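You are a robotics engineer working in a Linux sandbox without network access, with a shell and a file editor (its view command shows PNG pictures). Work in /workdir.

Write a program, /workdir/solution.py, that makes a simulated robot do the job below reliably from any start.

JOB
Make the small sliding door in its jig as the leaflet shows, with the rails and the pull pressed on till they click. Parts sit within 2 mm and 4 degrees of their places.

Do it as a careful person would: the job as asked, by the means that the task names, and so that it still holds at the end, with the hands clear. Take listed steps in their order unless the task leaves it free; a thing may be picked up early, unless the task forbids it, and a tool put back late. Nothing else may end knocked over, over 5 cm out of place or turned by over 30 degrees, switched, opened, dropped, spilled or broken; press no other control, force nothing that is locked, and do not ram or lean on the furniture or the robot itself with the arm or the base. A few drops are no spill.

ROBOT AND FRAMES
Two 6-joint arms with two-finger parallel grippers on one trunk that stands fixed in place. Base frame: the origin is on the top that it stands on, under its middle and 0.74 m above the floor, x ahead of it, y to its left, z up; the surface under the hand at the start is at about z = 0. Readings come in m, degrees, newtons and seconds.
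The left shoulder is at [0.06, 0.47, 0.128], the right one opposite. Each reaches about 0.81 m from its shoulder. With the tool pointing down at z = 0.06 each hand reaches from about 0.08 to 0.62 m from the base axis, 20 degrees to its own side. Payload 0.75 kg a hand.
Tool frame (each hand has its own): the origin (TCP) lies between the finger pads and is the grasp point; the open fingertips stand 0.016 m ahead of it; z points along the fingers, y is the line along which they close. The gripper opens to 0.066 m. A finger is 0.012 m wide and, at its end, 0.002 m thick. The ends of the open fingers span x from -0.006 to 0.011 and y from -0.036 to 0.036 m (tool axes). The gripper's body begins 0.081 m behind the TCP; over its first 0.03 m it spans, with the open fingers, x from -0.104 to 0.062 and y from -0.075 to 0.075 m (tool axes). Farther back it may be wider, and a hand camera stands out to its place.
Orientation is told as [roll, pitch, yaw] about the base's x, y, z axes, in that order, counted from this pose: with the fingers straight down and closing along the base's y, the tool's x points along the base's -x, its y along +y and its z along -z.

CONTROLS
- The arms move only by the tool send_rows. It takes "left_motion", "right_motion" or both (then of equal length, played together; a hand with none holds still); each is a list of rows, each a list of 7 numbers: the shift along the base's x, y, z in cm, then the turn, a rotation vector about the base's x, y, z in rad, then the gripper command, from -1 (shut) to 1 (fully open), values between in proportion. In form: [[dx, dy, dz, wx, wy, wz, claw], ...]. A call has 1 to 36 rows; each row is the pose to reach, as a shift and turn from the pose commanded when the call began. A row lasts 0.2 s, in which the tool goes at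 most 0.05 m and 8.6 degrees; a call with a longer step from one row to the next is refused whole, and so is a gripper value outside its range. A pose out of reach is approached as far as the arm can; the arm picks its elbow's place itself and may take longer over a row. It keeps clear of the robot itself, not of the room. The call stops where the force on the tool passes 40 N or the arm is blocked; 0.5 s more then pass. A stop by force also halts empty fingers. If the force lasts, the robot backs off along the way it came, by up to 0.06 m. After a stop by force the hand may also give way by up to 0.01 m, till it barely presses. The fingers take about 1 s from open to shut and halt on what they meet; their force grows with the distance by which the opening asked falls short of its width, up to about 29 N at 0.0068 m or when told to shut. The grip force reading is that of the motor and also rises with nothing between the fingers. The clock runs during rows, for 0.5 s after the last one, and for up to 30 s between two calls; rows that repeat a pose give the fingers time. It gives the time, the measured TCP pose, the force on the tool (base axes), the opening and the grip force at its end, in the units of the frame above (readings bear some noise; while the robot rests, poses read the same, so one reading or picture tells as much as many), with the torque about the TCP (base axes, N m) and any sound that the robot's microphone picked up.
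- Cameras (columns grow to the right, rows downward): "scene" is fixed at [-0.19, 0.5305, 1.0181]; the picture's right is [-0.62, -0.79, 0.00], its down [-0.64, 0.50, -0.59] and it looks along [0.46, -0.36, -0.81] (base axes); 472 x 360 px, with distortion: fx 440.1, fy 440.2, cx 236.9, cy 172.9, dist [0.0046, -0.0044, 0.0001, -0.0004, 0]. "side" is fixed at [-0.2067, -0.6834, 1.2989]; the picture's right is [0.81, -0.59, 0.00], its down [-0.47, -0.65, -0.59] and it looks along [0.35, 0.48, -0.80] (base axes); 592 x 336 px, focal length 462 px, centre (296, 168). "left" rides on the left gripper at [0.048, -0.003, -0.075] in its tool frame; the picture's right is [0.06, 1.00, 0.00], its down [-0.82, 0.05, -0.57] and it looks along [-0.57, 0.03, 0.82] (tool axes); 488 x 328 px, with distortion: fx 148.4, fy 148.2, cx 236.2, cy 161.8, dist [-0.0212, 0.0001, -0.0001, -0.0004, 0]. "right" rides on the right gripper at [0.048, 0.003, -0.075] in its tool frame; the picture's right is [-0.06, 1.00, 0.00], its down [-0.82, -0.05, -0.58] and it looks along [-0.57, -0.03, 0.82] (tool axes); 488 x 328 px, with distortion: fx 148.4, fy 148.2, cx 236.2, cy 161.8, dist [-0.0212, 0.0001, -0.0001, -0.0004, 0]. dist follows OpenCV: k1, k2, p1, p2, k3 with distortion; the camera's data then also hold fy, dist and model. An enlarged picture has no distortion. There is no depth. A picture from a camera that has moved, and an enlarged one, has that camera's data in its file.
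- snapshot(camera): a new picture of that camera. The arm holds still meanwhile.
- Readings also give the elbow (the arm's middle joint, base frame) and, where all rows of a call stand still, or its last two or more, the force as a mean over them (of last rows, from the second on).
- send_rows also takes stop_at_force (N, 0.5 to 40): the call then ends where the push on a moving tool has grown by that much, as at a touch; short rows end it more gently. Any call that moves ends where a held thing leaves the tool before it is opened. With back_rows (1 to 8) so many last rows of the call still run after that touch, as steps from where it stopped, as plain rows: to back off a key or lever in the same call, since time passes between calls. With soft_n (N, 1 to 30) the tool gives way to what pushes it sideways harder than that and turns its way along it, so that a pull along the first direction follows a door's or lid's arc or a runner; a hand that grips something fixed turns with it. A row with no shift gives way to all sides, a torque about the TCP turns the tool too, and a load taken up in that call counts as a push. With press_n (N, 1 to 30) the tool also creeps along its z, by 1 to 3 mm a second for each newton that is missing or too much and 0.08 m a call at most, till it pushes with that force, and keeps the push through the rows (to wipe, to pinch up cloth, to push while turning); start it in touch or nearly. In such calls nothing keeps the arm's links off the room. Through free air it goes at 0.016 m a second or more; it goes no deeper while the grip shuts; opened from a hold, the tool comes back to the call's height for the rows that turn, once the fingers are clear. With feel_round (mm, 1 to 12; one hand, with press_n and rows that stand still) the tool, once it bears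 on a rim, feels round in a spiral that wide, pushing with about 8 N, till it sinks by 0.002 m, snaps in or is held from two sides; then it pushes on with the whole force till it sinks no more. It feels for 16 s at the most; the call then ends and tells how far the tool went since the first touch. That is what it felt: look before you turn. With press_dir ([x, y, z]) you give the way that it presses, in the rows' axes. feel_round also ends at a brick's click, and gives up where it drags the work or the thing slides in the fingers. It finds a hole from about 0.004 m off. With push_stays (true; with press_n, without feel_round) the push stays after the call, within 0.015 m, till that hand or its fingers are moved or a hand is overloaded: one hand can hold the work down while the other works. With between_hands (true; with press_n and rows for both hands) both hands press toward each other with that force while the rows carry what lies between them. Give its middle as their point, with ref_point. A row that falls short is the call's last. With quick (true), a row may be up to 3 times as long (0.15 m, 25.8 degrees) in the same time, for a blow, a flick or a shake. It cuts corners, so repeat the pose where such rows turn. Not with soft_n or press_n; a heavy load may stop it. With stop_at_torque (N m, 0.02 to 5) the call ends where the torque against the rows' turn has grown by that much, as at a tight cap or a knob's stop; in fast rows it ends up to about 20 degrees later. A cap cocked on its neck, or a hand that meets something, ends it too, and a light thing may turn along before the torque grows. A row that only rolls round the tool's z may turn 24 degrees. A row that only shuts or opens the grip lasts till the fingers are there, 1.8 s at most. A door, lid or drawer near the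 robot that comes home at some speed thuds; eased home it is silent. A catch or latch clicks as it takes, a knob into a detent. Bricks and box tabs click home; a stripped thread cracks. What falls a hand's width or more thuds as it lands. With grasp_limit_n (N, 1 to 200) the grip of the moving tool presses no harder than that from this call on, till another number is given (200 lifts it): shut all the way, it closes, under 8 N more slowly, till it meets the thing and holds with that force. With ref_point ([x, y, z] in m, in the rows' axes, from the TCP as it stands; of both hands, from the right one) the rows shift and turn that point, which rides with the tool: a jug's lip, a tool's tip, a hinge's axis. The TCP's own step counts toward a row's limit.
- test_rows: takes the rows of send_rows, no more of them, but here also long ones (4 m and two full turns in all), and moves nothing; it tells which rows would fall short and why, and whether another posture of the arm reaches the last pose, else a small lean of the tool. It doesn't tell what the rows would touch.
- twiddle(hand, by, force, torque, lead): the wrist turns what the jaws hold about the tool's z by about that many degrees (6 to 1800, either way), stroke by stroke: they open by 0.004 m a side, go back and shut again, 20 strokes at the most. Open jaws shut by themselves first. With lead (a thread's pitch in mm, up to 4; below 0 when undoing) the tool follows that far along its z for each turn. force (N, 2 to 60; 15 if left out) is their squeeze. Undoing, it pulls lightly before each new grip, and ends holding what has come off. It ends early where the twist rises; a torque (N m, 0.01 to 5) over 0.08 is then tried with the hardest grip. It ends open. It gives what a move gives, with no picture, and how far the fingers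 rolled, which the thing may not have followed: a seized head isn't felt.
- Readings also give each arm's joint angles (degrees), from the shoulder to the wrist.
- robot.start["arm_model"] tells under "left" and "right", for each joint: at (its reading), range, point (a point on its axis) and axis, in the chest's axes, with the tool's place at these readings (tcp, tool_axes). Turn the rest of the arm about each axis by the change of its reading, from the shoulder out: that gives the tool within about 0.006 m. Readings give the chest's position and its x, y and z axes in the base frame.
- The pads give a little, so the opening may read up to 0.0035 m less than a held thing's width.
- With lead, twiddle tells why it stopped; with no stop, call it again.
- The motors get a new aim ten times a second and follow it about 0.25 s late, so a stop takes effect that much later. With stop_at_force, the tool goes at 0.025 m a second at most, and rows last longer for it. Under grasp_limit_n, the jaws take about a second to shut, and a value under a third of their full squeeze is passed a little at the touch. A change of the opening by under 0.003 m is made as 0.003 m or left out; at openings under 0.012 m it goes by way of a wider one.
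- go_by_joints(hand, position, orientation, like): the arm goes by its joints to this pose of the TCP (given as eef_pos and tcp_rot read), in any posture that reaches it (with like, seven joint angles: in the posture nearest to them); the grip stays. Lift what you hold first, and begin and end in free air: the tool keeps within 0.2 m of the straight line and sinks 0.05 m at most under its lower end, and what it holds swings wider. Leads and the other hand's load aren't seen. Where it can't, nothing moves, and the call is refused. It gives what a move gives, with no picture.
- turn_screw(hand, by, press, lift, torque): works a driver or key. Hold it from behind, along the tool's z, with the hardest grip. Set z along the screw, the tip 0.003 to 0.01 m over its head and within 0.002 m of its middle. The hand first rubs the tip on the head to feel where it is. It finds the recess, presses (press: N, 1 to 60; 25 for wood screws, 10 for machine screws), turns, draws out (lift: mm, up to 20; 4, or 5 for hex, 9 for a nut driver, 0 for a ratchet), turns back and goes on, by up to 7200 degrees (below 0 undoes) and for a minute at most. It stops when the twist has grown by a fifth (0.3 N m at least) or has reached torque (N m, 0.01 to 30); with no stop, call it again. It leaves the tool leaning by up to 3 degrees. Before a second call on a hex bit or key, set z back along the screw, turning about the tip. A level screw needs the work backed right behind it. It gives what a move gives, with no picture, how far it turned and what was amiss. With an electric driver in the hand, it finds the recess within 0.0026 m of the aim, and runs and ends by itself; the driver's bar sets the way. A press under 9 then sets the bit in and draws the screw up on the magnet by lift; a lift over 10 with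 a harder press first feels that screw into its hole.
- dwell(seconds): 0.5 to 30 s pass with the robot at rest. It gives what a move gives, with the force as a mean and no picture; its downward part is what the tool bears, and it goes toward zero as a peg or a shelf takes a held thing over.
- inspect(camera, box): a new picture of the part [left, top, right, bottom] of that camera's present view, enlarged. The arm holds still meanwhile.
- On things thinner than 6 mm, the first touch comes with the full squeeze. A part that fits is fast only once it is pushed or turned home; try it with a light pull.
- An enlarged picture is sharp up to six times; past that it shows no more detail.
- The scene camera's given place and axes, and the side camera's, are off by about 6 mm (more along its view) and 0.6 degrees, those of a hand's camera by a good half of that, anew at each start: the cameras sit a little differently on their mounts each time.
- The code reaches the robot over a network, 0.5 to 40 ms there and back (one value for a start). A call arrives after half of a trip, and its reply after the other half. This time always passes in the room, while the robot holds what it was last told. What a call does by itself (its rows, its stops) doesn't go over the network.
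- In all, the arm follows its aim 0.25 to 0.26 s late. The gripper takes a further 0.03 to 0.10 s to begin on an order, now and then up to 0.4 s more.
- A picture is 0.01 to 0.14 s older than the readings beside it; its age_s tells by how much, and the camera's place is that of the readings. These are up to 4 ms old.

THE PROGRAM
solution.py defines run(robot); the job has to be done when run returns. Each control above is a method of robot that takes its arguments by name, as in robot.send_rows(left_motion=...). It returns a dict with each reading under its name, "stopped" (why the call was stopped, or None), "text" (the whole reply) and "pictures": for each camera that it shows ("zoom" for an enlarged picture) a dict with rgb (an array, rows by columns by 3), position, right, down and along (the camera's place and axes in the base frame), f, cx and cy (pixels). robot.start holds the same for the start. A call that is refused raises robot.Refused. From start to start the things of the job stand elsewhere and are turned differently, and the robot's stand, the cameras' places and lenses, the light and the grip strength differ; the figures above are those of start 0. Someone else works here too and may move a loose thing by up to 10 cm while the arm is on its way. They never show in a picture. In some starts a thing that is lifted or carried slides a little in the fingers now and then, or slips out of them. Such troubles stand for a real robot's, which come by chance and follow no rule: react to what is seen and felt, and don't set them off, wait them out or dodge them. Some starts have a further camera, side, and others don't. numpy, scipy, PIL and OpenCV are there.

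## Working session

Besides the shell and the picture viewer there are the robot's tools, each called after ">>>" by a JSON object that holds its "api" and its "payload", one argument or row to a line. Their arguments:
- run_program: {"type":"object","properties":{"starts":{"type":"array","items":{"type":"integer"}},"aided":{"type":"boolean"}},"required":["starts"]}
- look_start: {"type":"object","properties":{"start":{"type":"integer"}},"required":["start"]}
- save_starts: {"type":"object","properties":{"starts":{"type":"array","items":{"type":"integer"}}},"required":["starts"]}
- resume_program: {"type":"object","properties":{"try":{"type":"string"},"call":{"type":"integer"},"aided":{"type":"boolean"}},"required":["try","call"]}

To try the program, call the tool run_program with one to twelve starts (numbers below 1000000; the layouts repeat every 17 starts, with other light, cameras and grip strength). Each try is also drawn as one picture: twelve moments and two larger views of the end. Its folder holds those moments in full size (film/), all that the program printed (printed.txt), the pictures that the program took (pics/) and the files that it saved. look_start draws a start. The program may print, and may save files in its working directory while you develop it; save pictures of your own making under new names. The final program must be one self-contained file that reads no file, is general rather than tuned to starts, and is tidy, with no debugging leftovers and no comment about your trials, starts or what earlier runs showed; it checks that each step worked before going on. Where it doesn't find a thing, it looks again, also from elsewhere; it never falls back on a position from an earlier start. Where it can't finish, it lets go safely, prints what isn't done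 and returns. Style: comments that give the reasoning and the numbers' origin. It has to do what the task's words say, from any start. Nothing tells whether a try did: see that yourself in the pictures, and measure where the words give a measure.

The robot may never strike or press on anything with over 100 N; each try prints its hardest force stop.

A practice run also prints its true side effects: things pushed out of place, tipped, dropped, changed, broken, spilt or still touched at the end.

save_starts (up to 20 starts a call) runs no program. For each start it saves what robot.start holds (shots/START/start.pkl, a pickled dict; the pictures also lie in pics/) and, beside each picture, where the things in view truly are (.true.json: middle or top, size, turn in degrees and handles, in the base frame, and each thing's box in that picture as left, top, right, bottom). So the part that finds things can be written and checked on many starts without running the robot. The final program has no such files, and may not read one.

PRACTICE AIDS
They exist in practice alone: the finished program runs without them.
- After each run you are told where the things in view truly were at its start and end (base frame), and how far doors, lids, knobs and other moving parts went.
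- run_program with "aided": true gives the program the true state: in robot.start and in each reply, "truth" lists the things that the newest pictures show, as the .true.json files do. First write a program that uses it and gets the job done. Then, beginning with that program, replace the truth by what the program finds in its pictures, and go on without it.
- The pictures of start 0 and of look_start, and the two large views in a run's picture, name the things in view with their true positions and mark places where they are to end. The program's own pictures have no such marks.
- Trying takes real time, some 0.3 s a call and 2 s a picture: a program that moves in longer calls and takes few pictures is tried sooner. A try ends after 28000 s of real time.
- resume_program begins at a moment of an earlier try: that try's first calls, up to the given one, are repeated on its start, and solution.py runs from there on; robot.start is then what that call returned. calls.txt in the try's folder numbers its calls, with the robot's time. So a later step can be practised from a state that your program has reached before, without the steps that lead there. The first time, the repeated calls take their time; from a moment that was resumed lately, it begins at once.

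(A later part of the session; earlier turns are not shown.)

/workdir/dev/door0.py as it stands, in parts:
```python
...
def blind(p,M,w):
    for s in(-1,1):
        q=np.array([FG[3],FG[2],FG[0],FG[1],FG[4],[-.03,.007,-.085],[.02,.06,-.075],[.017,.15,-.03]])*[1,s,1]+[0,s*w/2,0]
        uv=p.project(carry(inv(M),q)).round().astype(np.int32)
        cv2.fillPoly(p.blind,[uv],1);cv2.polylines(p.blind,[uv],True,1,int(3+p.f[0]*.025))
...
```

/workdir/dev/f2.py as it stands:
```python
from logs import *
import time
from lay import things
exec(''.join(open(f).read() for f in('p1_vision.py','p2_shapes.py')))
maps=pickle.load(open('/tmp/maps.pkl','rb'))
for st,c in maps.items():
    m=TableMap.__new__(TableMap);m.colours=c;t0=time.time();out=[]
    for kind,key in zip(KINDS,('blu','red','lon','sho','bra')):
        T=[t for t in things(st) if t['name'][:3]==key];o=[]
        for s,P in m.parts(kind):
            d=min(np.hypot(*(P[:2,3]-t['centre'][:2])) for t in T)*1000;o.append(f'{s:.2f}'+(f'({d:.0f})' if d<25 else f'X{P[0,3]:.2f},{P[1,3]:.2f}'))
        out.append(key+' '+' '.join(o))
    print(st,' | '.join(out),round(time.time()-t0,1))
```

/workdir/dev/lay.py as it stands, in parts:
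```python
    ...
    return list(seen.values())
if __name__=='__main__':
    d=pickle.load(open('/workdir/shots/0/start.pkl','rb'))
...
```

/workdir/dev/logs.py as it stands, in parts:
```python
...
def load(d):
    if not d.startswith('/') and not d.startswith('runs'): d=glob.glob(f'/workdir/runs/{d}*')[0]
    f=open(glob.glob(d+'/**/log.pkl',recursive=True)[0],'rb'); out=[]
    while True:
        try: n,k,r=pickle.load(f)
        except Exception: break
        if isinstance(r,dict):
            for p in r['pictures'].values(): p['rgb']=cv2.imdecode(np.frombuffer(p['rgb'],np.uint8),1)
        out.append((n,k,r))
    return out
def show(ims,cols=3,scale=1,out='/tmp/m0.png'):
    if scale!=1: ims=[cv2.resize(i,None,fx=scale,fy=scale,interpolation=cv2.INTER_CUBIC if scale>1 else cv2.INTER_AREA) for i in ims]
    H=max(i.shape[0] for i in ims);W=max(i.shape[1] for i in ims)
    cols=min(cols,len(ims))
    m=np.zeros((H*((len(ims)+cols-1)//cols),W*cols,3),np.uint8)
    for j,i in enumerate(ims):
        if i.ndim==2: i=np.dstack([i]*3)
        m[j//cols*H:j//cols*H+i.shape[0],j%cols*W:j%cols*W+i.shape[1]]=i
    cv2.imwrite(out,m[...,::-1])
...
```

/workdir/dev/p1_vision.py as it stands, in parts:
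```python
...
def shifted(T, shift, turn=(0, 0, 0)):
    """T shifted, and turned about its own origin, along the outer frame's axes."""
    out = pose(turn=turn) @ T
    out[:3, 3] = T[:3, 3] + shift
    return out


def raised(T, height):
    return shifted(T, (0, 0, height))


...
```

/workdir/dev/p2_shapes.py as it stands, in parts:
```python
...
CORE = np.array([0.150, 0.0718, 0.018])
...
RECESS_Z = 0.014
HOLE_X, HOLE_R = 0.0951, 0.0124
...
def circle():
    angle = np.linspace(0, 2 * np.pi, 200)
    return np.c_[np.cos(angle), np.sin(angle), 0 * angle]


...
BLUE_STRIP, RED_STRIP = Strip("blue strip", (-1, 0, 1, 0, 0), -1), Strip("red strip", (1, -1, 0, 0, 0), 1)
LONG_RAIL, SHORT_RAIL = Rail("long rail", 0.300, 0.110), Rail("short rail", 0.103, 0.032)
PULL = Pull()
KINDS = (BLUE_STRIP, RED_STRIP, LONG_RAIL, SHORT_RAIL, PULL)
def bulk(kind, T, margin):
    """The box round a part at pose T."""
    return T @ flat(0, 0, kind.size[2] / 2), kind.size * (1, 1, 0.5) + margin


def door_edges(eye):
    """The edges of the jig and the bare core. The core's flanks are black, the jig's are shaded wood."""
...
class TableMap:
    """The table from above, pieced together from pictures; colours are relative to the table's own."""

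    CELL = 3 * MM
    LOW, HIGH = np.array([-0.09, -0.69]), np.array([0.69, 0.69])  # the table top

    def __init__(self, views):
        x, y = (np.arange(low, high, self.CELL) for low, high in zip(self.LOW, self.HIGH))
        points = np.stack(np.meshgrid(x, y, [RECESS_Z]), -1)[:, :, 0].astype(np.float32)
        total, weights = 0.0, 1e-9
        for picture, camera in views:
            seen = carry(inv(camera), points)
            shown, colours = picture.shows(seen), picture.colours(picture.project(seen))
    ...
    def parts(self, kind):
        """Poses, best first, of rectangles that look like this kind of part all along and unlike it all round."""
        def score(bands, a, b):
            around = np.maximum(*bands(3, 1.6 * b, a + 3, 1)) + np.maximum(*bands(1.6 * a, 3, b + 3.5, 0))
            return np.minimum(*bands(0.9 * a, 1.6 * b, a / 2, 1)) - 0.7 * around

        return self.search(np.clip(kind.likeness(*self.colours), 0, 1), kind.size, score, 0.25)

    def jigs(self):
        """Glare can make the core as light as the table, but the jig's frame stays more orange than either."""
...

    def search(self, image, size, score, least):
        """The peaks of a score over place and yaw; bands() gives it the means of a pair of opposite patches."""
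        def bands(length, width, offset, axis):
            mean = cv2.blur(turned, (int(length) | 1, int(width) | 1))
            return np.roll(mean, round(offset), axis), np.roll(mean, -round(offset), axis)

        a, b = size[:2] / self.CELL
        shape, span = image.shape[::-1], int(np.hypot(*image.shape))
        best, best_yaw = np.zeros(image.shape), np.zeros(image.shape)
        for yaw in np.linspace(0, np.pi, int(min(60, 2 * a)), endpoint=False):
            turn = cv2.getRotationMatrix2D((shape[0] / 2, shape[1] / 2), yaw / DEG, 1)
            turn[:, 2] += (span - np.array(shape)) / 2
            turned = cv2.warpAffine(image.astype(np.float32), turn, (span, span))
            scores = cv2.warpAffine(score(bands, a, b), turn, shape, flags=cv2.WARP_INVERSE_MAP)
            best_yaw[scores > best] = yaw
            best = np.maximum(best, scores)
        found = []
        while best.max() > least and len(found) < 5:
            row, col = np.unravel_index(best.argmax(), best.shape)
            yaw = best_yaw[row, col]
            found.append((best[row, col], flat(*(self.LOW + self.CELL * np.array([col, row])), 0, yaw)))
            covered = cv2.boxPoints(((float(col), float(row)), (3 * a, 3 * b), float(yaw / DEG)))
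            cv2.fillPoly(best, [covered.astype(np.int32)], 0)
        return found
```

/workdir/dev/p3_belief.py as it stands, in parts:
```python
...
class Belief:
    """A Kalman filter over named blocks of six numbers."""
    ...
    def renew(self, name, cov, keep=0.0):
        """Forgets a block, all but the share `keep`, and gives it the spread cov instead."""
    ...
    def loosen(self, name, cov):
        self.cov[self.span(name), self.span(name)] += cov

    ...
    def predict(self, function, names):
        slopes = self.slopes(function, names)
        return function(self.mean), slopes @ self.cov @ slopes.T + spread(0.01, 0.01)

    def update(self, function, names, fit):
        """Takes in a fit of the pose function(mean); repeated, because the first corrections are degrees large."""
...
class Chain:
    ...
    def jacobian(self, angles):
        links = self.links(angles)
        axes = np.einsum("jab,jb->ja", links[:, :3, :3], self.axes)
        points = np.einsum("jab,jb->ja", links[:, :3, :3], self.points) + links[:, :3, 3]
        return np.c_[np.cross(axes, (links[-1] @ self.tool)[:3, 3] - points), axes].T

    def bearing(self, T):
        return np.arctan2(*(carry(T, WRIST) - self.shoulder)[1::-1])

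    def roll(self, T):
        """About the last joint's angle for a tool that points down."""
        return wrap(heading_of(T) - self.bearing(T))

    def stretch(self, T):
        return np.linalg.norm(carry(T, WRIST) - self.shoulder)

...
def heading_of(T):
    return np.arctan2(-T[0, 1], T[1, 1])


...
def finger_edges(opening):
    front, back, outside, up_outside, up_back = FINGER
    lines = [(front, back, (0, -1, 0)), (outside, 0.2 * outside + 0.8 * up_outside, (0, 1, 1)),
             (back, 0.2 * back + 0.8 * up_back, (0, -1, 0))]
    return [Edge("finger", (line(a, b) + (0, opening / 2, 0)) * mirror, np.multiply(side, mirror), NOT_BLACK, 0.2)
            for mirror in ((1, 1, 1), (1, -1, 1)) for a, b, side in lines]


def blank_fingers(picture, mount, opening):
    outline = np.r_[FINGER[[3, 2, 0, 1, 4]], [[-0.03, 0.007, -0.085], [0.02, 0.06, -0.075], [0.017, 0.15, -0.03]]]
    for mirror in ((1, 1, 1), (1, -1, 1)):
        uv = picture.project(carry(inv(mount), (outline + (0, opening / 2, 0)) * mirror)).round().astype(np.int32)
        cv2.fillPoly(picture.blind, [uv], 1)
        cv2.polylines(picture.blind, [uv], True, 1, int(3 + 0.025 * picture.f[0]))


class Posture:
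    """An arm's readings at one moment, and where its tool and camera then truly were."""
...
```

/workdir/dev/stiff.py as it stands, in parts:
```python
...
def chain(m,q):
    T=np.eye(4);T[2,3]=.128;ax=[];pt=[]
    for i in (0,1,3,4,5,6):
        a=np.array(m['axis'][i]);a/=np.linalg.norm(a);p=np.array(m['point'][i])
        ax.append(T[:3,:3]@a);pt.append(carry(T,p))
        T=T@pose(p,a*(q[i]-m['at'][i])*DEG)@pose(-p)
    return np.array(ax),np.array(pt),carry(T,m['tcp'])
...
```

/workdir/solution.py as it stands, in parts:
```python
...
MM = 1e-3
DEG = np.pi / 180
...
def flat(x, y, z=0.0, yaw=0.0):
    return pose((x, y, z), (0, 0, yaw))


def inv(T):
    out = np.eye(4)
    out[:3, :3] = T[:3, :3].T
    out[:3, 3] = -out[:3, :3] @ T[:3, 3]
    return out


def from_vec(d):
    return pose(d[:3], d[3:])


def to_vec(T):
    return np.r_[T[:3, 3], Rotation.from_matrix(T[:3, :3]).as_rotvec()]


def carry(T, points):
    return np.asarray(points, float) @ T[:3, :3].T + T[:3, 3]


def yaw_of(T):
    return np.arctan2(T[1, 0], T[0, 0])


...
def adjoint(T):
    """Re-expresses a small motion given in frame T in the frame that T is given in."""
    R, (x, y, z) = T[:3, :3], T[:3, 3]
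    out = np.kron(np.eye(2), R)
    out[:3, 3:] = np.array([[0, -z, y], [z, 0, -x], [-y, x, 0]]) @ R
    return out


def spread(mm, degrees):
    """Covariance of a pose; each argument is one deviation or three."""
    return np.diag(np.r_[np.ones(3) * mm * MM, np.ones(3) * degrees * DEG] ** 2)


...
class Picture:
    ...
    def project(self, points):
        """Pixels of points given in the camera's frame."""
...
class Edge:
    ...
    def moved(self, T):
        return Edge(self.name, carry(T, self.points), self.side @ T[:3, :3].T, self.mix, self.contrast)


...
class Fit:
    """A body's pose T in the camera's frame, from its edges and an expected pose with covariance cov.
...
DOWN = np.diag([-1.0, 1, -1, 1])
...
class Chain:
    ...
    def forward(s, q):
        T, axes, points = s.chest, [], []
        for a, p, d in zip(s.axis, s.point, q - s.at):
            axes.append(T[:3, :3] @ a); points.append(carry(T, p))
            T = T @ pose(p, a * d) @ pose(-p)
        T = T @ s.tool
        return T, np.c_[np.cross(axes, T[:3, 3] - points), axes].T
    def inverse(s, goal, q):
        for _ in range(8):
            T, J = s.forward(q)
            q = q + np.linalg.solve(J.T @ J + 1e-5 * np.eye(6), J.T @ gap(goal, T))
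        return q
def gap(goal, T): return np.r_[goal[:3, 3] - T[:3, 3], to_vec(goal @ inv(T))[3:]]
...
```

```bash
cd /workdir/dev; python - <<'EOF'
s=open('p2_shapes.py').read()
s=s.replace("np.array([-0.09, -0.69]), np.array([0.69, 0.69])","np.array([-0.06, -0.63]), np.array([0.66, 0.63])")
s=s.replace("""np.maximum(*bands(3, 1.6 * b, a + 3, 1)) + np""","""1.5 * np.maximum(*bands(3, 2 * b + 6, a + 4, 1)) + np""")
s=s.replace('''    def search(self, image''','''    def leaflet(self):
        """The outline of the largest patch of paper white, which is colder than the table."""
        red, green, blue = self.colours
        white = ((blue - red > 0.2) & (red > 0.85) & (green > 0.95)).astype(np.uint8)
        white = cv2.morphologyEx(white, cv2.MORPH_OPEN, np.ones((3, 3)))
        patches = cv2.findContours(white, cv2.RETR_EXTERNAL, cv2.CHAIN_APPROX_SIMPLE)[0]
        hulls = sorted(map(cv2.convexHull, patches), key=cv2.contourArea)[-1:]
        return [(self.LOW + self.CELL * hull).astype(np.float32) for hull in hulls]

    def search(self, image''')
open('p2_shapes.py','w').write(s)
EOF
cat > p4_arm.py <<'EOF'


# ---------------------------------------------------------------- moving an arm

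FULL_STRETCH = 0.597  # from shoulder to wrist; the straight arm gives 0.606
TRAVEL_Z = 0.088  # of the TCP: clears the finished door by 4 cm, less the centimetre that the arm may hang low
PLAY = spread(0.7, 0.2)  # the part of the tool's error that changes from posture to posture


class Trouble(Exception):
    """A step didn't go as planned."""


class Arm:
    """One arm. Goals are true poses; `aim` is the commanded pose, in the terms of the readings."""

    def __init__(self, robot, side, belief):
        self.robot, self.side, self.belief = robot, side, belief
        self.chain = Chain(robot.start["arm_model"][side], robot.start["chest position"])
        self.sign = np.sign(self.chain.shoulder[1])
        self.now = Posture(side, self.chain, robot.start)
        self.chain.mount = inv(self.now.read) @ Picture(robot.start["pictures"][side]).given
        self.aim, self.claw, self.clicks, self.parked = self.now.read, 1.0, 0, False
        # The readings are some degrees off. Constant offsets of the joints, most at the wrist, explain nearly all.
        about_shoulder = adjoint(pose(self.chain.shoulder))
        doubts = {"joints": np.diag((np.array([0.8, 1, 1, 2.5, 2, 3]) * DEG) ** 2), "sag": np.eye(6) * (1.5 * DEG) ** 2,
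                  "stand": about_shoulder @ spread(2.5, 0.3) @ about_shoulder.T, "play": PLAY,
                  "mount": spread([2.5, 2.5, 5], 0.35)}
        self.names = [(side, name) for name in doubts]
        for name, cov in zip(self.names, doubts.values()):
            belief.renew(name, cov)

    @property
    def tool(self):
        return self.now.tool(self.belief.mean)

    @property
    def camera(self):
        return self.now.camera(self.belief.mean)

    def send(self, path, **options):
        """Plays a list of aims; tells whether the call ran to its end."""
        rows = [[*map(float, gap(T, self.aim) * (100, 100, 100, 1, 1, 1)), self.claw] for T in path]
        reply = self.robot.send_rows(**{self.side + "_motion": rows}, **options)
        before, self.now = self.now, Posture(self.side, self.chain, reply)
        self.aim, self.parked = self.now.read if reply["stopped"] else path[-1], False
        self.clicks += "click" in reply["text"].lower()
        travel = np.linalg.norm(self.now.angles - before.angles)
        self.belief.renew((self.side, "play"), PLAY, keep=np.exp(-travel / (60 * DEG)))
        return not reply["stopped"]

    def grip(self, opening):
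        self.claw = float(2 * opening / FULL_OPENING - 1)
        self.send([self.aim] * 3)

    def reachable(self, goal):
        """The goal, drawn in toward the shoulder as far as need be."""
        arm = carry(goal, WRIST) - self.chain.shoulder
        share = np.sqrt(FULL_STRETCH ** 2 - arm[2] ** 2) / np.linalg.norm(arm[:2])
        return shifted(goal, arm * (1, 1, 0) * min(0, share - 1))

    def aim_for(self, goal):
        mean = self.belief.mean
        angles = self.chain.inverse(inv(from_vec(mean[self.side, "stand"])) @ self.reachable(goal))
        sag = mean[self.side, "sag"] * self.chain.jacobian(angles)[2]
        return self.chain.forward(angles - mean[self.side, "joints"] - sag)

    def move(self, goal, step=0.03):
        """Goes straight to the goal, turning the way round that the last joint allows, and comes to rest."""
        start, end = self.aim, self.aim_for(goal)
        turn = sum(sign * (self.chain.bearing(T) + self.chain.roll(T)) for sign, T in ((1, end), (-1, start)))
        shift, tilt = np.split(gap(shifted(end, 0, (0, 0, -turn)), start), 2)
        count = int(max(np.linalg.norm(shift) / step, (abs(turn) + np.linalg.norm(tilt)) / (7 * DEG))) + 1
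        shares = np.r_[np.arange(0.5, count) / count, 1, 1]
        path = [shifted(shifted(start, s * shift, s * tilt), 0, (0, 0, s * turn)) for s in shares]
        for first in range(0, len(path), 24):
            if not self.send(path[first:first + 24]):
                raise Trouble(f"the {self.side} arm was stopped on its way")

    def rise(self, height=TRAVEL_Z):
        if self.tool[2, 3] < height - 0.02:
            self.move(raised(self.tool, height - self.tool[2, 3]), step=0.015)

    def travel(self, goal):
        """Up, across, and down to the goal."""
        self.rise()
        self.move(raised(goal, max(0, TRAVEL_Z - goal[2, 3])))
        if goal[2, 3] < TRAVEL_Z:
            self.move(goal, step=0.01)

    def park(self):
        if not self.parked:
            self.travel(hand_pose((0.30, self.chain.shoulder[1], 0.25), 0))
            self.parked = True

    def nudge(self, step, point=np.eye(4), rows=1):
        """Shifts and turns the aim about a frame that rides with the tool."""
        step = np.asarray(step, float)
        return self.send([shifted(self.aim @ point, *np.split(step * (i + 1) / rows, 2)) @ inv(point)
                          for i in range(rows)])

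    def steer(self, goal, point=np.eye(4), within=0.5 * MM):
        """Eases a frame that rides with the tool down to its goal; tells whether it got there.

        The joints stick until the aim is some millimetres ahead, so each step adds a share of what is missing.
        """
        sunk = []
        for _ in range(60):
            miss = gap(goal, self.tool @ point)
            aside = np.linalg.norm(miss * (1, 1, 0, 0.02, 0.02, 0.1))
            note('steer', miss=miss * U, F=self.now.force, lag=gap(self.now.read, self.aim) * U)  #DEV
            if aside < within and miss[2] > -0.6 * MM:
                return True
            step = np.clip(miss * (0.7, 0.7, 0.5, 0.4, 0.4, 0.6), -LIMIT, LIMIT)
            sunk.append((self.aim[2, 3], self.now.read[2, 3]))
            if any(aim - sunk[-1][0] > 7 * MM and got - sunk[-1][1] < 1.2 * MM for aim, got in sunk):
                return False
            if not self.nudge(step, point):
                return False
        return False

    def picture(self, box=None):
        if box is None:
            picture = Picture(self.robot.snapshot(camera=self.side)["pictures"][self.side])
        else:
            picture = Picture(self.robot.inspect(camera=self.side, box=box)["pictures"]["zoom"])
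        blank_fingers(picture, inv(self.tool) @ self.camera, self.now.opening)
        return picture

    def find_fingers(self):
        """Learns how the camera sits on the hand."""
        def seen(mean):
            return inv(self.now.camera(mean)) @ self.now.tool(mean)

        picture = self.picture([110, 100, 370, 275])
        picture.blind[:] = 0
        fit = Fit(picture, lambda eye: (finger_edges(self.now.opening), {}), *self.belief.predict(seen, self.names))
        if fit.share > 0.6:
            self.belief.update(seen, self.names, fit)
        return fit.share > 0.6


LIMIT = np.array([3 * MM, 3 * MM, 3 * MM, DEG, DEG, DEG])
EOF
cat > p5_job.py <<'EOF'


# ---------------------------------------------------------------- the job

STEPS = [(BLUE_STRIP, [flat(0, 0.0282, RECESS_Z)]),
         (RED_STRIP, [flat(0, -0.0282, RECESS_Z)]),
         (LONG_RAIL, [flat(0, y, CORE[2]) for y in (-0.0618, 0.0618)]),
         (SHORT_RAIL, [flat(x, 0, CORE[2], np.pi / 2) for x in (-0.140, 0.140)]),
         (PULL, [flat(HOLE_X, 0, CORE[2] - PULL.boss)])]
OVERVIEWS = [(0.25, 0.08, 0.30, 0, 0), (0.30, 0.15, 0.28, 90, 0), (0.32, 0.50, 0.30, 90, 0), (0.27, 0.30, 0.30, 0, 28),
             (0.30, 0.30, 0.30, 0, -20)]
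HAND_BALLS = np.array([[0, -0.055, -0.095], [0, 0.055, -0.095], [-0.08, 0, -0.1], [0.035, 0, -0.09],
                       [0, -0.03, -0.04], [0, 0.03, -0.04]])
NEAR_BOX = [114, 0, 358, 164]


class Part:
    def __init__(self, belief, kind, T, cov):
        self.belief, self.kind = belief, kind
        self.rest(T, cov)

    def rest(self, T, cov, holder=None):
        self.anchor, self.holder = T, holder
        self.belief.renew("part", cov)

    def where(self, mean):
        T = self.anchor @ from_vec(mean["part"])
        return self.holder.now.tool(mean) @ T if self.holder else T

    @property
    def pose(self):
        return self.where(self.belief.mean)

    @property
    def held(self):
        return self.anchor @ from_vec(self.belief.mean["part"])


class Job:
    def __init__(self, robot):
        self.belief = Belief()
        self.arms = [Arm(robot, side, self.belief) for side in ("right", "left")]
        self.anchor, self.fitted, self.seen = None, [], {}

    def door_at(self, mean):
        return self.anchor @ from_vec(mean["door"])

    @property
    def door(self):
        return self.door_at(self.belief.mean)

    def use(self, arm):
        for other in self.arms:
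            if other is not arm:
                other.park()

    def see(self, arm, picture, where, model, share, hits):
        def seen(mean):
            return inv(arm.now.camera(mean)) @ where(mean)

        names = arm.names + [name for name in ("door", "part") if name in self.belief.mean]
        expected, cov = self.belief.predict(seen, names)
        fit = Fit(picture, model, expected, 2 * cov)
        good = fit.share >= share and fit.hits >= hits
        note('fit', fit=fit, what=where.__name__, good=good, share=fit.share, hits=fit.hits, d=to_vec(inv(expected) @ fit.T) * U, found=fit.found)  #DEV
        if good:
            self.belief.update(seen, names, fit)
        return fit if good else None

    def see_door(self, arm, picture, part=None):
        def model(eye):
            edges, boxes = door_edges(eye), {}
            for number, (kind, place) in enumerate(self.fitted):
                boxes[str(number)] = bulk(kind, place, 0.5 * MM)
                edges += [edge.moved(place, str(number)) for edge in kind.edges(carry(inv(place), eye))]
            if part:
                boxes["part"] = bulk(part.kind, inv(self.door) @ part.pose, 1.5 * MM)
            return edges, boxes

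        return self.see(arm, picture, self.door_at, model, 0.45, 12)

    def see_part(self, arm, picture, part):
        def model(eye):
            return part.kind.edges(eye), {number: bulk(kind, inv(part.pose) @ self.door @ place, 0.5 * MM)
                                          for number, (kind, place) in enumerate(self.fitted) if isinstance(kind, Rail)}

        return self.see(arm, picture, part.where, model, 0.6, 6)

    def find_door(self, arm, picture):
        for _, T in TableMap([(picture, arm.camera)]).jigs()[:2]:
            fits = [Fit(picture, lambda eye: (door_edges(eye), {}), inv(arm.camera) @ T @ flat(0, 0, 0, turn),
                        spread([6, 6, 12], 3)) for turn in (0, np.pi)]
            fit = max(fits, key=lambda fit: fit.found.get("hole", (0, 0))[0])
            if fit.share > 0.45 and fit.hits > 50 and fit.found.get("hole", (0, 0))[0] >= 3:
                T = arm.camera @ fit.T
                self.anchor = flat(*T[:2, 3], 0, yaw_of(T))
                self.belief.renew("door", spread([50, 50, 0], [0, 0, 10]))
                self.belief.update(lambda mean: inv(arm.now.camera(mean)) @ self.door_at(mean), arm.names + ["door"], fit)
                return

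    def survey(self):
        views = []
        for arm in self.arms:
            self.use(arm)
            for number, (x, y, z, heading, lean) in enumerate(OVERVIEWS):
                arm.travel(hand_pose((x, y * arm.sign, z), -heading * DEG * arm.sign, lean * DEG))
                if number in (0, 3):
                    arm.find_fingers()
                picture = arm.picture()
                if self.anchor is None:
                    self.find_door(arm, picture)
                else:
                    self.see_door(arm, picture)
                views.append((picture, arm.now))
        if self.anchor is None:
            raise Trouble("the jig wasn't found")
        table = TableMap([(picture, posture.camera(self.belief.mean)) for picture, posture in views])
        self.leaflet = table.leaflet()
        for kind in KINDS:
            self.seen[kind] = [raised(T, kind.rest_z) for score, T in table.parts(kind)
                               if score > 0.45 and self.from_leaflet(T[:3, 3]) > 0]
            note('seen', kind=kind.name, at=[to_vec(T) * U for T in self.seen[kind]])  #DEV

    def from_leaflet(self, point):
        foot = (float(point[0] - 0.65 * point[2]), float(point[1]))
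        return min([-cv2.pointPolygonTest(outline, foot, True) for outline in self.leaflet], default=1.0)

    def room(self, tool):
        balls = carry(tool, HAND_BALLS)
        mast = np.linalg.norm(balls[:, :2], axis=1) - np.where(balls[:, 2] < 0.08, 0.05, 0.03)
        bases = [np.linalg.norm(balls[:, :2] - arm.chain.shoulder[:2], axis=1).min() - 0.075 for arm in self.arms]
        return min(*mast, *bases, *map(self.from_leaflet, balls)) - 0.03

    def strain(self, arm, tool, stretch):
        over = (arm.chain.stretch(tool) - stretch) / 0.02, (abs(arm.chain.roll(tool)) - 140 * DEG) / (20 * DEG), \
            (0.025 - self.room(tool)) / 0.02
        return 3 * np.sum(np.maximum(over, 0) ** 3)

    def plan(self, kind, T, places):
        """The cheapest (cost, arm, grip, goal, direct) for a part at pose T."""
        turns = np.arange(0, 2 * np.pi, kind.period or np.pi / 4)
        best_back = max(0, kind.size[0] - 0.058)
        options = []
        for heading in np.arange(0, 2 * np.pi, np.pi if kind.period else np.pi / 4):
            for back in (best_back + np.array([0, -15, 15, -30, 30]) * MM if kind.period else [0]):
                for lean in np.array([0, -15, 15, -30, 30]) * DEG:
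                    grip = flat(0, 0, 0, heading) @ hand_pose((-back, 0, kind.tip_z), 0, lean)
                    for arm in self.arms:
                        cost = self.strain(arm, T @ grip, 0.575) + abs(back - best_back) / 0.03 + abs(lean) / (20 * DEG)
                        goals = [(place, True) for place in places if lean == 0]
                        if not isinstance(kind, Strip):
                            goals.append((flat(np.clip(inv(self.door)[0, 3], -0.06, 0.045), 0, CORE[2]), False))
                        for place, direct in goals if cost < 30 else []:
                            for turn in turns:
                                goal = place @ flat(0, 0, 0, turn)
                                tool = self.door @ goal @ grip
                                swing = abs(arm.chain.roll(tool) - arm.chain.roll(T @ grip)) + abs(arm.chain.roll(tool))
                                options.append((cost + self.strain(arm, tool, 0.563 if direct else 0.575) + 0.1 * swing + 4 * (not direct),
                                                arm, grip, goal, direct))
        if not options:
            raise Trouble(f"the {kind.name} lies out of reach")
        return min(options, key=lambda option: option[0])

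    def view(self, arm, part, grip):
        """Looks at a part from above the end that the camera will be over."""
        heading = heading_of(part.pose @ grip)
        back = max(0, part.kind.size[0] - 0.06)
        tip = part.pose[:3, 3] - back * np.array([np.cos(heading), np.sin(heading), 0]) + (0, 0, 0.085)
        arm.travel(hand_pose(tip, heading))

    def pick(self, arm, part, grip):
        kind = part.kind
        arm.move(part.pose @ raised(grip, 0.04), step=0.01)
        if not self.see_part(arm, arm.picture(), part):
            raise Trouble(f"the {kind.name} has moved")
        arm.grip(kind.opening)
        arm.steer(part.pose @ raised(grip, 0.016), within=1.5 * MM)
        arm.steer(part.pose @ grip, within=1.5 * MM)
        held = inv(arm.tool) @ part.pose
        arm.grip(0)
        note('gripped', w=arm.now.opening, miss=to_vec(grip @ held) * U)  #DEV
        along, _, up, _, pitch, _ = to_vec(grip @ held)
        held = inv(grip) @ pose((along, 0, up), (0, pitch, 0)) if kind.period else held
        about_tips = adjoint(pose(carry(inv(held), TIP)))
        part.rest(held, about_tips @ spread([1.5, 1, 1], [1, 1, 0.5]) @ about_tips.T, arm)
        self.see_part(arm, arm.picture(), part)
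        note('held', d=to_vec(grip @ part.held) * U)  #DEV
        arm.rise()
        self.check_grip(arm, part, arm.picture())
        note('held', d=to_vec(grip @ part.held) * U)  #DEV

    def check_grip(self, arm, part, picture):
        about_tips = adjoint(pose(carry(inv(part.held), TIP)))
        for slack in (spread([0.5, 0.1, 0.3], [0.3, 0.7, 0.1]), spread([5, 0.5, 3], [2, 6, 0.5])):
            self.belief.loosen("part", about_tips @ slack @ about_tips.T)
            if self.see_part(arm, picture, part):
                return
        raise Trouble(f"the {part.kind.name} isn't in the fingers as it should be")

    def sight(self, arm, part):
        picture = arm.picture()
        self.check_grip(arm, part, picture)
        self.see_door(arm, picture, part)
        picture = arm.picture(NEAR_BOX if part.kind.size[0] > 0.1 else [114, 40, 358, 204])
        self.see_part(arm, picture, part)
        self.see_door(arm, picture, part)

    def where_on_door(self, part, goal):
        return to_vec(inv(self.door @ goal) @ part.pose) * U

    def put(self, arm, part, goal, direct):
        kind = part.kind
        first = 0 if not direct else {BLUE_STRIP: 0.007, RED_STRIP: 0.007, LONG_RAIL: 0.007, SHORT_RAIL: 0.012, PULL: 0.011}[kind]
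        arm.travel(self.door @ raised(goal, first + 0.05) @ inv(part.held))
        self.sight(arm, part)
        arm.move(self.door @ raised(goal, first + 0.022) @ inv(part.held), step=0.008)
        arm.steer(self.door @ raised(goal, first + 0.008), part.held, 1.5 * MM)
        self.sight(arm, part)
        arm.steer(self.door @ raised(goal, first + 0.002), part.held, 0.4 * MM)
        self.sight(arm, part)
        note('hover', d=self.where_on_door(part, goal))  #DEV
        depth = 0.007 if isinstance(kind, Strip) else 0.004 if kind is PULL and direct else 0
        arm.steer(self.door @ raised(goal, depth), part.held, 1.5 * MM)
        self.sight(arm, part)
        note('down', d=self.where_on_door(part, goal), clicks=arm.clicks)  #DEV
        part.rest(self.door @ raised(goal, 0.001), spread([2, 2, 2], [3, 1.5, 1]))
        arm.grip(min(FULL_OPENING, 2 * kind.size[1] + 0.012))
        arm.rise()
        arm.grip(FULL_OPENING)

    def press(self, point, headings):
        _, arm, tool = min(((self.strain(arm, tool, 0.5) + 0.1 * abs(arm.chain.roll(tool)), arm, tool) for arm in self.arms
                            for tool in (hand_pose(point, heading) for heading in headings)), key=lambda option: option[0])
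        self.use(arm)
        arm.travel(raised(tool, 0.06))
        self.see_door(arm, arm.picture())
        arm.grip(0)
        arm.move(raised(tool, 0.025), step=0.008)
        arm.steer(raised(tool, 0.009), within=MM)
        arm.steer(raised(tool, -0.015))
        for _ in range(12):
            miss = gap(tool, arm.tool)
            inward = arm.chain.shoulder[:2] - tool[:2, 3]
            inward /= np.linalg.norm(inward)
            note('press', miss=miss * U, F=arm.now.force, lag=gap(arm.now.read, arm.aim) * U, clicks=arm.clicks)  #DEV
            if arm.now.force[2] > 32 or not arm.nudge([*(0.7 * miss[:2] + 0.9 * MM * inward), -3 * MM, *(0.4 * miss[3:])], rows=2):
                break
        arm.move(raised(tool, 0.06), step=0.01)
        arm.grip(FULL_OPENING)
        return arm

    def review(self, arm, part, goal):
        picture = arm.picture()
        self.see_door(arm, picture, part)
        self.see_part(arm, picture, part)
        picture = arm.picture([114, 10, 358, 174])
        self.see_door(arm, picture, part)
        self.see_part(arm, picture, part)
        note('lies', kind=part.kind.name, d=self.where_on_door(part, goal))  #DEV

    def install(self, kind, places):
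        if kind.period > 4:
            self.seen[kind] = [T @ flat(0, 0, 0, np.pi * (T[1, 0] < 0)) for T in self.seen[kind]]
        plans = [self.plan(kind, T, places) for T in self.seen[kind][:len(places)]]
        number = int(np.argmin([plan[0] for plan in plans]))
        part = Part(self.belief, kind, self.seen[kind].pop(number), spread([10, 8, 0.3], [0.2, 0.2, 4]))
        for _ in range(2):
            cost, arm, grip, goal, direct = self.plan(kind, part.pose, places)
            note('plan', kind=kind.name, cost=cost, arm=arm.side, grip=to_vec(grip @ DOWN) * U, goal=to_vec(goal) * U, direct=direct)  #DEV
            self.use(arm)
            self.view(arm, part, grip)
            if not self.see_part(arm, arm.picture(), part):
                raise Trouble(f"the {kind.name} isn't where it was")
            self.pick(arm, part, grip)
            self.put(arm, part, goal, direct)
            self.view(arm, part, grip)
            self.review(arm, part, goal)
            if direct:
                break
        places[:] = [place for place in places if np.linalg.norm((place - goal)[:3, 3]) > MM]
        if not isinstance(kind, Strip):
            T = self.door @ goal
            points = [carry(T, (x, 0, kind.size[2])) for x in ((-kind.peg, kind.peg) if kind.period else (0,))]
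            for point in sorted(points, key=lambda p: np.linalg.norm(p - arm.chain.shoulder)):
                arm = self.press(point, yaw_of(T) + np.array([0, np.pi]))
                part.rest(self.door @ raised(goal, 0.001), spread([2, 2, 2], [3, 1.5, 1]))
                self.review(arm, part, goal)
        self.fitted.append((kind, goal))


def run(robot):
    job = Job(robot)
    try:
        job.survey()
        for kind, places in STEPS:
            places = list(places)
            while places:
                job.install(kind, places)
    except Trouble as trouble:
        print(trouble)
    for arm in job.arms:
        arm.park()
EOF
cat > rec2.py <<'EOF'


import pickle as _pk, time as _tm
U = np.r_[[1000] * 3, [57.2958] * 3]
np.set_printoptions(precision=1, suppress=True, linewidth=250, floatmode='fixed')
_S = dict(call=0, pic=0, t=0)
_log = open('log.txt', 'w'); _f = open('log.pkl', 'wb')
def _fmt(v):
    if isinstance(v, np.ndarray): return '[' + ' '.join(f'{x:.1f}' for x in v.ravel()) + ']'
    if isinstance(v, (float, np.floating)): return f'{v:.4g}'
    if isinstance(v, dict): return '{' + ' '.join(f'{k}:{_fmt(x)}' for k, x in sorted(v.items())) + '}'
    if isinstance(v, (list, tuple)): return '/'.join(map(_fmt, v))
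    return str(v)
def note(name, fit=None, **kw):
    if fit is not None and hasattr(fit, 'probes'):
        _pk.dump(('note:fit', dict(pic=_S['pic'], uv=fit.picture.project(carry(fit.T, fit.probes.points)), hit=fit.hit), None), _f)
    print(f"c{_S['call']} p{_S['pic']} t{_S['t']:.0f} {name}", *(f'{k}={_fmt(v)}' for k, v in kw.items()), file=_log, flush=True)
class _Rec:
    def __init__(s, robot):
        s._r = robot; s.start = robot.start; s.Refused = robot.Refused; s._put('start', {}, robot.start)
    def _put(s, name, kw, r):
        if isinstance(r, dict):
            r = dict(r); r['pictures'] = {c: {**p, 'rgb': cv2.imencode('.png', p['rgb'], [cv2.IMWRITE_PNG_COMPRESSION, 1])[1].tobytes()} for c, p in (r.get('pictures') or {}).items()}
        _pk.dump((name, kw, r), _f); _f.flush()
    def __getattr__(s, name):
        f = getattr(s._r, name)
        def call(**kw):
            _S['call'] += 1
            try: r = f(**kw)
            except s.Refused as e:
                s._put(name, kw, str(e)); note('REFUSED', why=str(e)); raise
            _S['pic'] += name in ('snapshot', 'inspect'); _S['t'] = r.get('time', _S['t'])
            s._put(name, kw, r)
            if name == 'send_rows':
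                odd = [l for l in r['text'].split('\n') if l and not l.startswith(('left_', 'right_', 'chest', 'time', 'truth'))]
                if odd and odd != _S.setdefault('plain', odd) or r['stopped']: note('TEXT', stopped=r['stopped'], text=' | '.join(odd)[:300])
            return r
        return call
_run = run
def run(robot):
    _run(_Rec(robot)); note('end', cpu=_tm.process_time())
EOF
cat > build.sh <<'EOF'
#!/bin/bash
cd /workdir/dev
if [ "$1" = final ]; then cat p[1-9]_*.py | grep -v '#DEV' > ../solution.py; else cat p[1-9]_*.py $1 rec2.py > ../solution.py; fi
python -m py_compile ../solution.py && wc -l ../solution.py
EOF
chmod +x build.sh; bash build.sh; export OMP_NUM_THREADS=1; python f2.py | cut -c1-260; df -h /workdir | tail -1
```

```text
1095 ../solution.py
17 blu 1.00X0.23,-0.26 0.32X0.55,0.07 | red 0.84X0.29,0.39 | lon 0.98X0.47,0.46 0.72X0.16,0.23 0.42X0.59,0.05 0.41X0.41,-0.27 0.36X0.26,-0.23 | sho 1.00X0.41,-0.25 0.89X0.40,-0.40 0.39X0.53,0.19 0.35X0.48,0.57 0.33X0.13,0.15 | bra 0.77X0.52,-0.15 0.39X-0.04,0.
18 blu 1.00X0.33,-0.33 0.34X0.51,-0.07 | red 0.84X0.14,0.29 | lon 0.98X0.37,0.40 0.96X0.29,0.37 0.53X0.71,-0.34 0.51X-0.01,0.00 0.44X0.18,-0.19 | sho 0.77X0.07,-0.19 0.67X0.55,-0.15 0.57X0.21,-0.20 0.54X0.71,-0.26 0.49X0.71,-0.34 | bra 0.71X0.11,-0.28 1.0
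21 blu 1.00X0.20,-0.23 0.51X0.52,0.06 0.34X0.66,0.06 | red 0.87X0.26,0.53 | lon 0.99X0.37,0.50 0.89X0.16,0.16 0.45X0.23,-0.22 0.37X0.55,0.04 0.33X0.44,-0.17 | sho 1.00X0.34,-0.14 0.99X0.44,-0.17 0.46X0.52,0.19 0.42X0.68,0.74 0.40X0.14,0.07 | bra 0.64X0.38,-0.3
22 blu 1.00X0.24,-0.36 | red 0.87X0.11,0.23 | lon 0.92X0.41,0.30 0.88X0.21,0.34 0.53X0.14,0.24 0.33X0.27,-0.37 0.32X0.56,-0.19 | sho 0.99X0.36,-0.34 0.82X0.12,-0.14 0.66X-0.05,-0.10 0.65X0.50,-0.06 0.55X0.55,-0.27 | bra 0.72X0.46,-0.39 0.28X-0.05,-0.32 0.27X-0
23 blu 1.00X0.26,-0.25 0.39X0.54,0.06 0.27X0.65,0.26 | red 0.84X0.14,0.30 | lon 0.99X0.39,0.42 0.99X0.32,0.43 0.41X0.58,0.05 0.40X0.42,-0.20 0.34X0.17,0.29 | sho 0.98X0.42,-0.22 0.91X0.41,-0.11 0.41X0.50,0.19 0.41X0.32,0.40 0.41X0.32,0.51 | bra 0.66X0.13,-0.04
25 blu 1.00X0.25,-0.31 0.40X0.53,0.02 | red 0.83X0.17,0.29 | lon 0.97X0.31,0.42 0.97X0.43,0.36 0.42X0.20,0.29 0.33X0.37,-0.31 0.30X0.56,-0.01 | sho 0.97X0.37,-0.31 0.69X0.18,-0.16 0.46X0.54,0.14 0.42X0.31,0.32 0.40X0.31,0.40 | bra 0.70X0.35,-0.40 0.33X-0.05,0.
26 blu 1.00X0.14,-0.17 0.38X0.58,-0.04 0.27X0.69,0.14 0.25X0.70,-0.05 | red 0.82X0.17,0.31 | lon 1.00X0.35,0.40 0.99X0.47,0.28 0.54X0.17,-0.16 0.37X0.20,0.30 0.36X0.63,-0.07 | sho 0.99X0.48,-0.07 0.99X0.33,-0.25 0.51X0.62,-0.10 0.48X0.57,0.08 0.39X0.17,-0.16 |
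27 blu 0.99X0.13,-0.14 0.36X0.58,0.07 | red 0.86X0.34,0.48 | lon 0.95X0.47,0.41 0.65X0.15,0.22 0.38X0.63,0.04 0.37X0.17,-0.15 0.32X0.46,0.05 | sho 0.98X0.46,0.05 0.97X0.36,-0.11 0.44X0.68,0.73 0.42X0.13,-0.22 0.40X0.15,0.15 | bra 0.77X0.37,-0.24 0.33X-0.04,0.6
29 blu 1.00X0.30,-0.30 0.28X0.51,-0.03 0.27X0.47,0.73 | red 0.81X0.26,0.39 | lon 0.99X0.34,0.41 0.91X0.13,0.30 0.41X0.55,-0.04 0.40X0.08,0.15 0.37X0.14,0.03 | sho 0.97X0.14,0.03 0.90X0.45,-0.36 0.53X0.46,0.07 0.50X-0.05,0.25 0.41X0.34,0.33 | bra 0.71X0.10,-0.2
30 blu 1.00X0.29,-0.31 0.40X0.58,0.00 0.27X0.70,-0.00 | red 0.84X0.17,0.34 | lon 0.98X0.46,0.28 0.98X0.35,0.37 0.44X0.62,-0.02 0.33X0.41,-0.20 0.30X0.07,0.49 | sho 0.99X0.41,-0.20 0.90X0.48,-0.30 0.46X0.56,0.13 0.45X0.05,0.09 0.39X0.36,0.28 | bra 0.73X0.04,-0.
31 blu 1.00X0.27,-0.20 0.39X0.51,0.13 | red 0.86X0.29,0.52 | lon 0.99X0.38,0.55 0.99X0.44,0.36 0.79X0.71,0.59 0.51X0.71,-0.21 0.44X0.55,0.11 | sho 0.97X0.40,-0.10 0.97X0.12,0.03 0.53X0.71,-0.37 0.50X0.71,0.68 0.50X0.71,-0.27 | bra 0.74X0.43,-0.22 0.29X-0.03,-0
33 blu 0.99X0.26,-0.20 0.46X0.57,0.15 0.39X0.69,0.16 0.27X0.63,0.18 | red 0.83X0.26,0.52 | lon 0.99X0.40,0.50 0.87X0.10,0.26 0.34X0.61,0.14 0.33X0.46,0.07 0.31X0.08,0.62 | sho 0.97X0.45,0.07 0.94X0.40,-0.14 0.48X-0.04,0.33 0.44X-0.04,-0.12 0.43X0.56,0.27 | bra
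/dev/vda        252G  2.4G   79G   3% /
```

>>> {"api": "run_program", "payload": {
  "starts": [11,7],
  "aided": true
}}

```text
start 11: the program ran to its end; ended at 73 s after 57 calls; force stops 0; side effects: none; picture: runs/009_start11/film.png
truly, at the start (base frame, m): red blossom strip middle [0.109, 0.189, 0.018], turned -96.0 degrees; blue wave strip middle [0.222, -0.366, 0.018], turned -91.0 degrees; long black rail middle [0.282, 0.307, 0.006], turned -91.0 degrees; short black rail middle [0.34, -0.395, 0.006], turned -81.0 degrees; long black rail middle [0.414, 0.223, 0.006], turned -98.0 degrees; short black rail middle [0.062, -0.203, 0.006], turned -161.0 degrees; brass pull middle [0.502, -0.273, 0.007], turned 37.0 degrees; sliding door core middle [0.281, -0.03, 0.015], turned -90.0 degrees; door leaflet middle [0.62, 0.001, 0.133], turned -90.0 degrees; strip rest middle [0.222, -0.366, 0.008], turned -89.0 degrees
truly, at the end (base frame, m): red blossom strip middle [0.109, 0.189, 0.018], turned -96.0 degrees; blue wave strip middle [0.222, -0.366, 0.018], turned -91.0 degrees; long black rail middle [0.282, 0.307, 0.006], turned -91.0 degrees; short black rail middle [0.34, -0.395, 0.006], turned -81.0 degrees; long black rail middle [0.414, 0.223, 0.006], turned -98.0 degrees; short black rail middle [0.062, -0.203, 0.006], turned -161.0 degrees; brass pull middle [0.502, -0.273, 0.007], turned 37.0 degrees
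the blue strip isn't in the fingers as it should be

start 7: the program ran to its end; ended at 72 s after 55 calls; force stops 0; side effects: none; picture: runs/009_start7/film.png
truly, at the start (base frame, m): red blossom strip middle [0.235, 0.401, 0.018], turned -95.0 degrees; blue wave strip middle [0.222, -0.251, 0.018], turned -92.0 degrees; long black rail middle [0.107, 0.168, 0.006], turned 74.0 degrees; short black rail middle [0.339, -0.147, 0.006], turned -151.0 degrees; long black rail middle [0.499, 0.413, 0.006], turned -146.0 degrees; short black rail middle [0.429, -0.189, 0.006], turned 9.0 degrees; brass pull middle [0.096, -0.171, 0.007], turned 68.0 degrees
truly, at the end (base frame, m): red blossom strip middle [0.235, 0.401, 0.018], turned -95.0 degrees; blue wave strip middle [0.216, -0.264, 0.018], turned -88.0 degrees; long black rail middle [0.107, 0.168, 0.006], turned 74.0 degrees; short black rail middle [0.339, -0.147, 0.006], turned -151.0 degrees; long black rail middle [0.499, 0.413, 0.006], turned -146.0 degrees; short black rail middle [0.429, -0.189, 0.006], turned 9.0 degrees; brass pull middle [0.096, -0.171, 0.007], turned 68.0 degrees; strip rest middle [0.222, -0.251, 0.008], turned -91.0 degrees
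the right arm was stopped on its way
```

```bash
cd /workdir; cat > dev/v.py <<'EOF'
"""python v.py RUN pics... : pictures with the fits drawn in"""
import sys
from logs import *
def pics(run):
    P={};i=0
    for n,k,r in load(run):
        if n in('snapshot','inspect'): i+=1;P[i]=[list(r['pictures'].values())[0]['rgb'],[]]
        if n=='note:fit': P[k['pic']][1].append(k)
    return P
def drawn(P,i,s=1.2,dots=True):
    im=cv2.resize(P[i][0],None,fx=s,fy=s,interpolation=cv2.INTER_CUBIC)
    for k in P[i][1]*dots:
        for q,h in zip(k['uv'],k['hit']): cv2.circle(im,tuple((((q+.5)*s-.5)*16).astype(int).tolist()),18,(0,255,0) if h else (255,0,255),-1,cv2.LINE_AA,4)
    cv2.putText(im,str(i),(5,im.shape[0]-8),0,.6,(255,255,0),1,cv2.LINE_AA);return im
if __name__=='__main__':
    import os
    if os.path.exists('/tmp/m0.png'): os.remove('/tmp/m0.png')
    ims=[];s=1.1;dots=True;cols=3
    for a in sys.argv[1:]:
        if a.startswith('s='): s=float(a[2:])
        elif a.startswith('c='): cols=int(a[2:])
        elif a=='raw': dots=False
        elif '_' in a: P=pics('/workdir/runs/'+a.replace('_','_start'))
        else: ims.append(drawn(P,int(a),s,dots))
    show(ims,cols)
EOF
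cut -c1-200 runs/009_start11/log.txt | tail -32; tail -8 runs/009_start7/log.txt | cut -c1-300; cd dev; python v.py 009_11 15 16 17 009_7 15 16 17
```

```text
c42 p16 t57 TEXT stopped=None text=right joints allow a turn about the tool's z of: [0.0, 0.0]
c42 p16 t57 steer miss=[-1.7 16.8 -2.9 -0.3 0.0 -8.9] F=[-0.2 -0.7 0.5] lag=[7.0 -46.8 8.7 8.4 -5.8 18.8]
c43 p16 t58 TEXT stopped=None text=right joints allow a turn about the tool's z of: [0.0, 0.0]
c43 p16 t58 steer miss=[-1.9 13.9 -2.0 -0.1 0.4 -7.6] F=[0.2 0.0 1.6] lag=[8.4 -47.0 9.3 8.1 -6.3 18.6]
c44 p16 t58 TEXT stopped=None text=right joints allow a turn about the tool's z of: [0.0, 0.0]
c44 p16 t58 steer miss=[-1.6 13.1 -2.2 -0.1 0.4 -7.7] F=[-0.6 -0.5 0.4] lag=[9.4 -49.2 10.5 8.1 -6.5 19.7]
c45 p16 t59 TEXT stopped=None text=right hand out of reach, approached as far as the arm can: row 1 (row 1: the arm would meet the robot's body; short by 0.004 m and 1.0 degrees) | right joints allow 
c45 p16 t59 steer miss=[-1.5 13.1 -2.1 -0.1 0.4 -7.7] F=[-0.3 -1.0 1.2] lag=[10.5 -52.2 11.5 8.1 -6.7 20.7]
c46 p16 t60 TEXT stopped=None text=right hand out of reach, approached as far as the arm can: row 1 (row 1: the arm would meet the robot's body; short by 0.003 m and 1.0 degrees) | right joints allow 
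c46 p16 t60 steer miss=[-1.5 13.1 -2.1 -0.1 0.3 -7.7] F=[0.0 -1.1 -0.4] lag=[11.6 -55.2 12.5 8.1 -6.8 21.6]
c47 p16 t61 TEXT stopped=None text=right hand out of reach, approached as far as the arm can: row 1 (row 1: the arm would meet the robot's body; short by 0.003 m and 1.0 degrees) | right joints allow 
c47 p16 t61 steer miss=[-1.5 13.1 -2.1 -0.1 0.3 -7.7] F=[0.1 -0.8 0.6] lag=[12.6 -58.2 13.6 8.0 -7.0 22.6]
c48 p16 t61 TEXT stopped=None text=right hand out of reach, approached as far as the arm can: row 1 (row 1: the arm would meet the robot's body; short by 0.004 m and 1.0 degrees) | right joints allow 
c48 p16 t61 steer miss=[-1.4 13.1 -2.0 -0.1 0.3 -7.7] F=[-1.5 -0.1 0.1] lag=[13.6 -61.2 14.5 8.0 -7.2 23.6]
c49 p16 t62 TEXT stopped=None text=right hand out of reach, approached as far as the arm can: row 1 (row 1: the arm would meet the robot's body; short by 0.003 m and 1.0 degrees) | right joints allow 
c49 p16 t62 steer miss=[-1.4 13.1 -2.0 -0.1 0.3 -7.7] F=[0.2 -0.2 1.6] lag=[14.6 -64.2 15.5 8.0 -7.3 24.6]
c49 p16 t62 steer miss=[-1.4 13.1 -18.0 -0.1 0.3 -7.7] F=[0.2 -0.2 1.6] lag=[14.6 -64.2 15.5 8.0 -7.3 24.6]
c50 p16 t63 TEXT stopped=None text=right hand out of reach, approached as far as the arm can: row 1 (row 1: the arm would meet the robot's body; short by 0.004 m and 1.0 degrees) | right joints allow 
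c50 p16 t63 steer miss=[-1.4 13.1 -18.0 -0.1 0.3 -7.7] F=[-0.2 -0.5 0.4] lag=[15.6 -67.2 18.5 8.0 -7.5 25.6]
c51 p16 t64 TEXT stopped=None text=right hand out of reach, approached as far as the arm can: row 1 (row 1: the arm would meet the robot's body; short by 0.005 m and 1.0 degrees) | right joints allow 
c51 p16 t64 steer miss=[-1.3 13.1 -17.9 -0.1 0.3 -7.7] F=[-0.1 -0.6 0.4] lag=[16.5 -70.2 21.4 8.0 -7.7 26.6]
c52 p16 t64 TEXT stopped=None text=right hand out of reach, approached as far as the arm can: row 1 (row 1: the arm would meet the robot's body; short by 0.004 m and 1.0 degrees) | right joints allow 
c52 p16 t64 steer miss=[-1.3 13.1 -17.9 -0.1 0.3 -7.7] F=[-0.7 -0.5 0.1] lag=[17.4 -73.2 24.4 8.0 -7.9 27.6]
c53 p16 t66 TEXT stopped=None text=right joints allow a turn about the tool's z of: [250.0, -90.0]
c53 p16 t66 gripped w=0 miss=[12.8 -6.0 -18.0 0.3 0.1 -7.7]
c54 p17 t66 fit what=where good=False share=0.2826 hits=13 d=[0.3 2.1 -0.1 1.7 -0.1 -2.9] found={end:2/2 side:11/44}
c54 p17 t66 held d=[12.8 0.0 -18.0 0.0 0.1 0.0]
c55 p17 t69 TEXT stopped=None text=right joints allow a turn about the tool's z of: [320.0, -20.0]
c56 p18 t69 fit what=where good=False share=0.02174 hits=1 d=[-0.0 -1.1 -0.3 -0.4 0.0 -0.0] found={end:0/3 side:1/43}
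c56 p18 t69 fit what=where good=False share=0.04348 hits=2 d=[1.1 1.9 13.8 2.4 -8.4 -0.1] found={end:1/4 side:1/42}
c57 p18 t73 TEXT stopped=None text=right joints allow a turn about the tool's z of: [210.0, -130.0]
c57 p18 t73 end cpu=3.122
c51 p16 t65 steer miss=[0.7 0.6 0.1 0.3 -0.3 -0.1] F=[-0.5 -0.9 0.2] lag=[3.1 -20.8 0.7 3.2 -2.3 7.2]
c52 p16 t66 TEXT stopped=None text=right joints allow a turn about the tool's z of: [220.0, -120.0]
c52 p16 t66 gripped w=0.055 miss=[0.7 -0.8 0.5 -0.3 -0.3 -0.1]
c53 p17 t66 fit what=where good=True share=0.9882 hits=84 d=[0.4 -0.2 -0.9 -0.2 0.1 -0.2] found={end:23/23 side:61/62}
c53 p17 t66 held d=[1.2 -0.2 -0.4 -0.1 -0.1 -0.2]
c54 p17 t68 TEXT stopped=stopped in row 7 (right hand): the held thing left the tool; the commanded pose is now the measured one text=right joints allow a turn about the tool's z of: [230.0, -110.0] | stopped in row 7 (right hand): the held thing left the tool; the commanded pose is now the measured
c55 p17 t72 TEXT stopped=None text=right joints allow a turn about the tool's z of: [170.0, -170.0]
c55 p17 t72 end cpu=3.126
```

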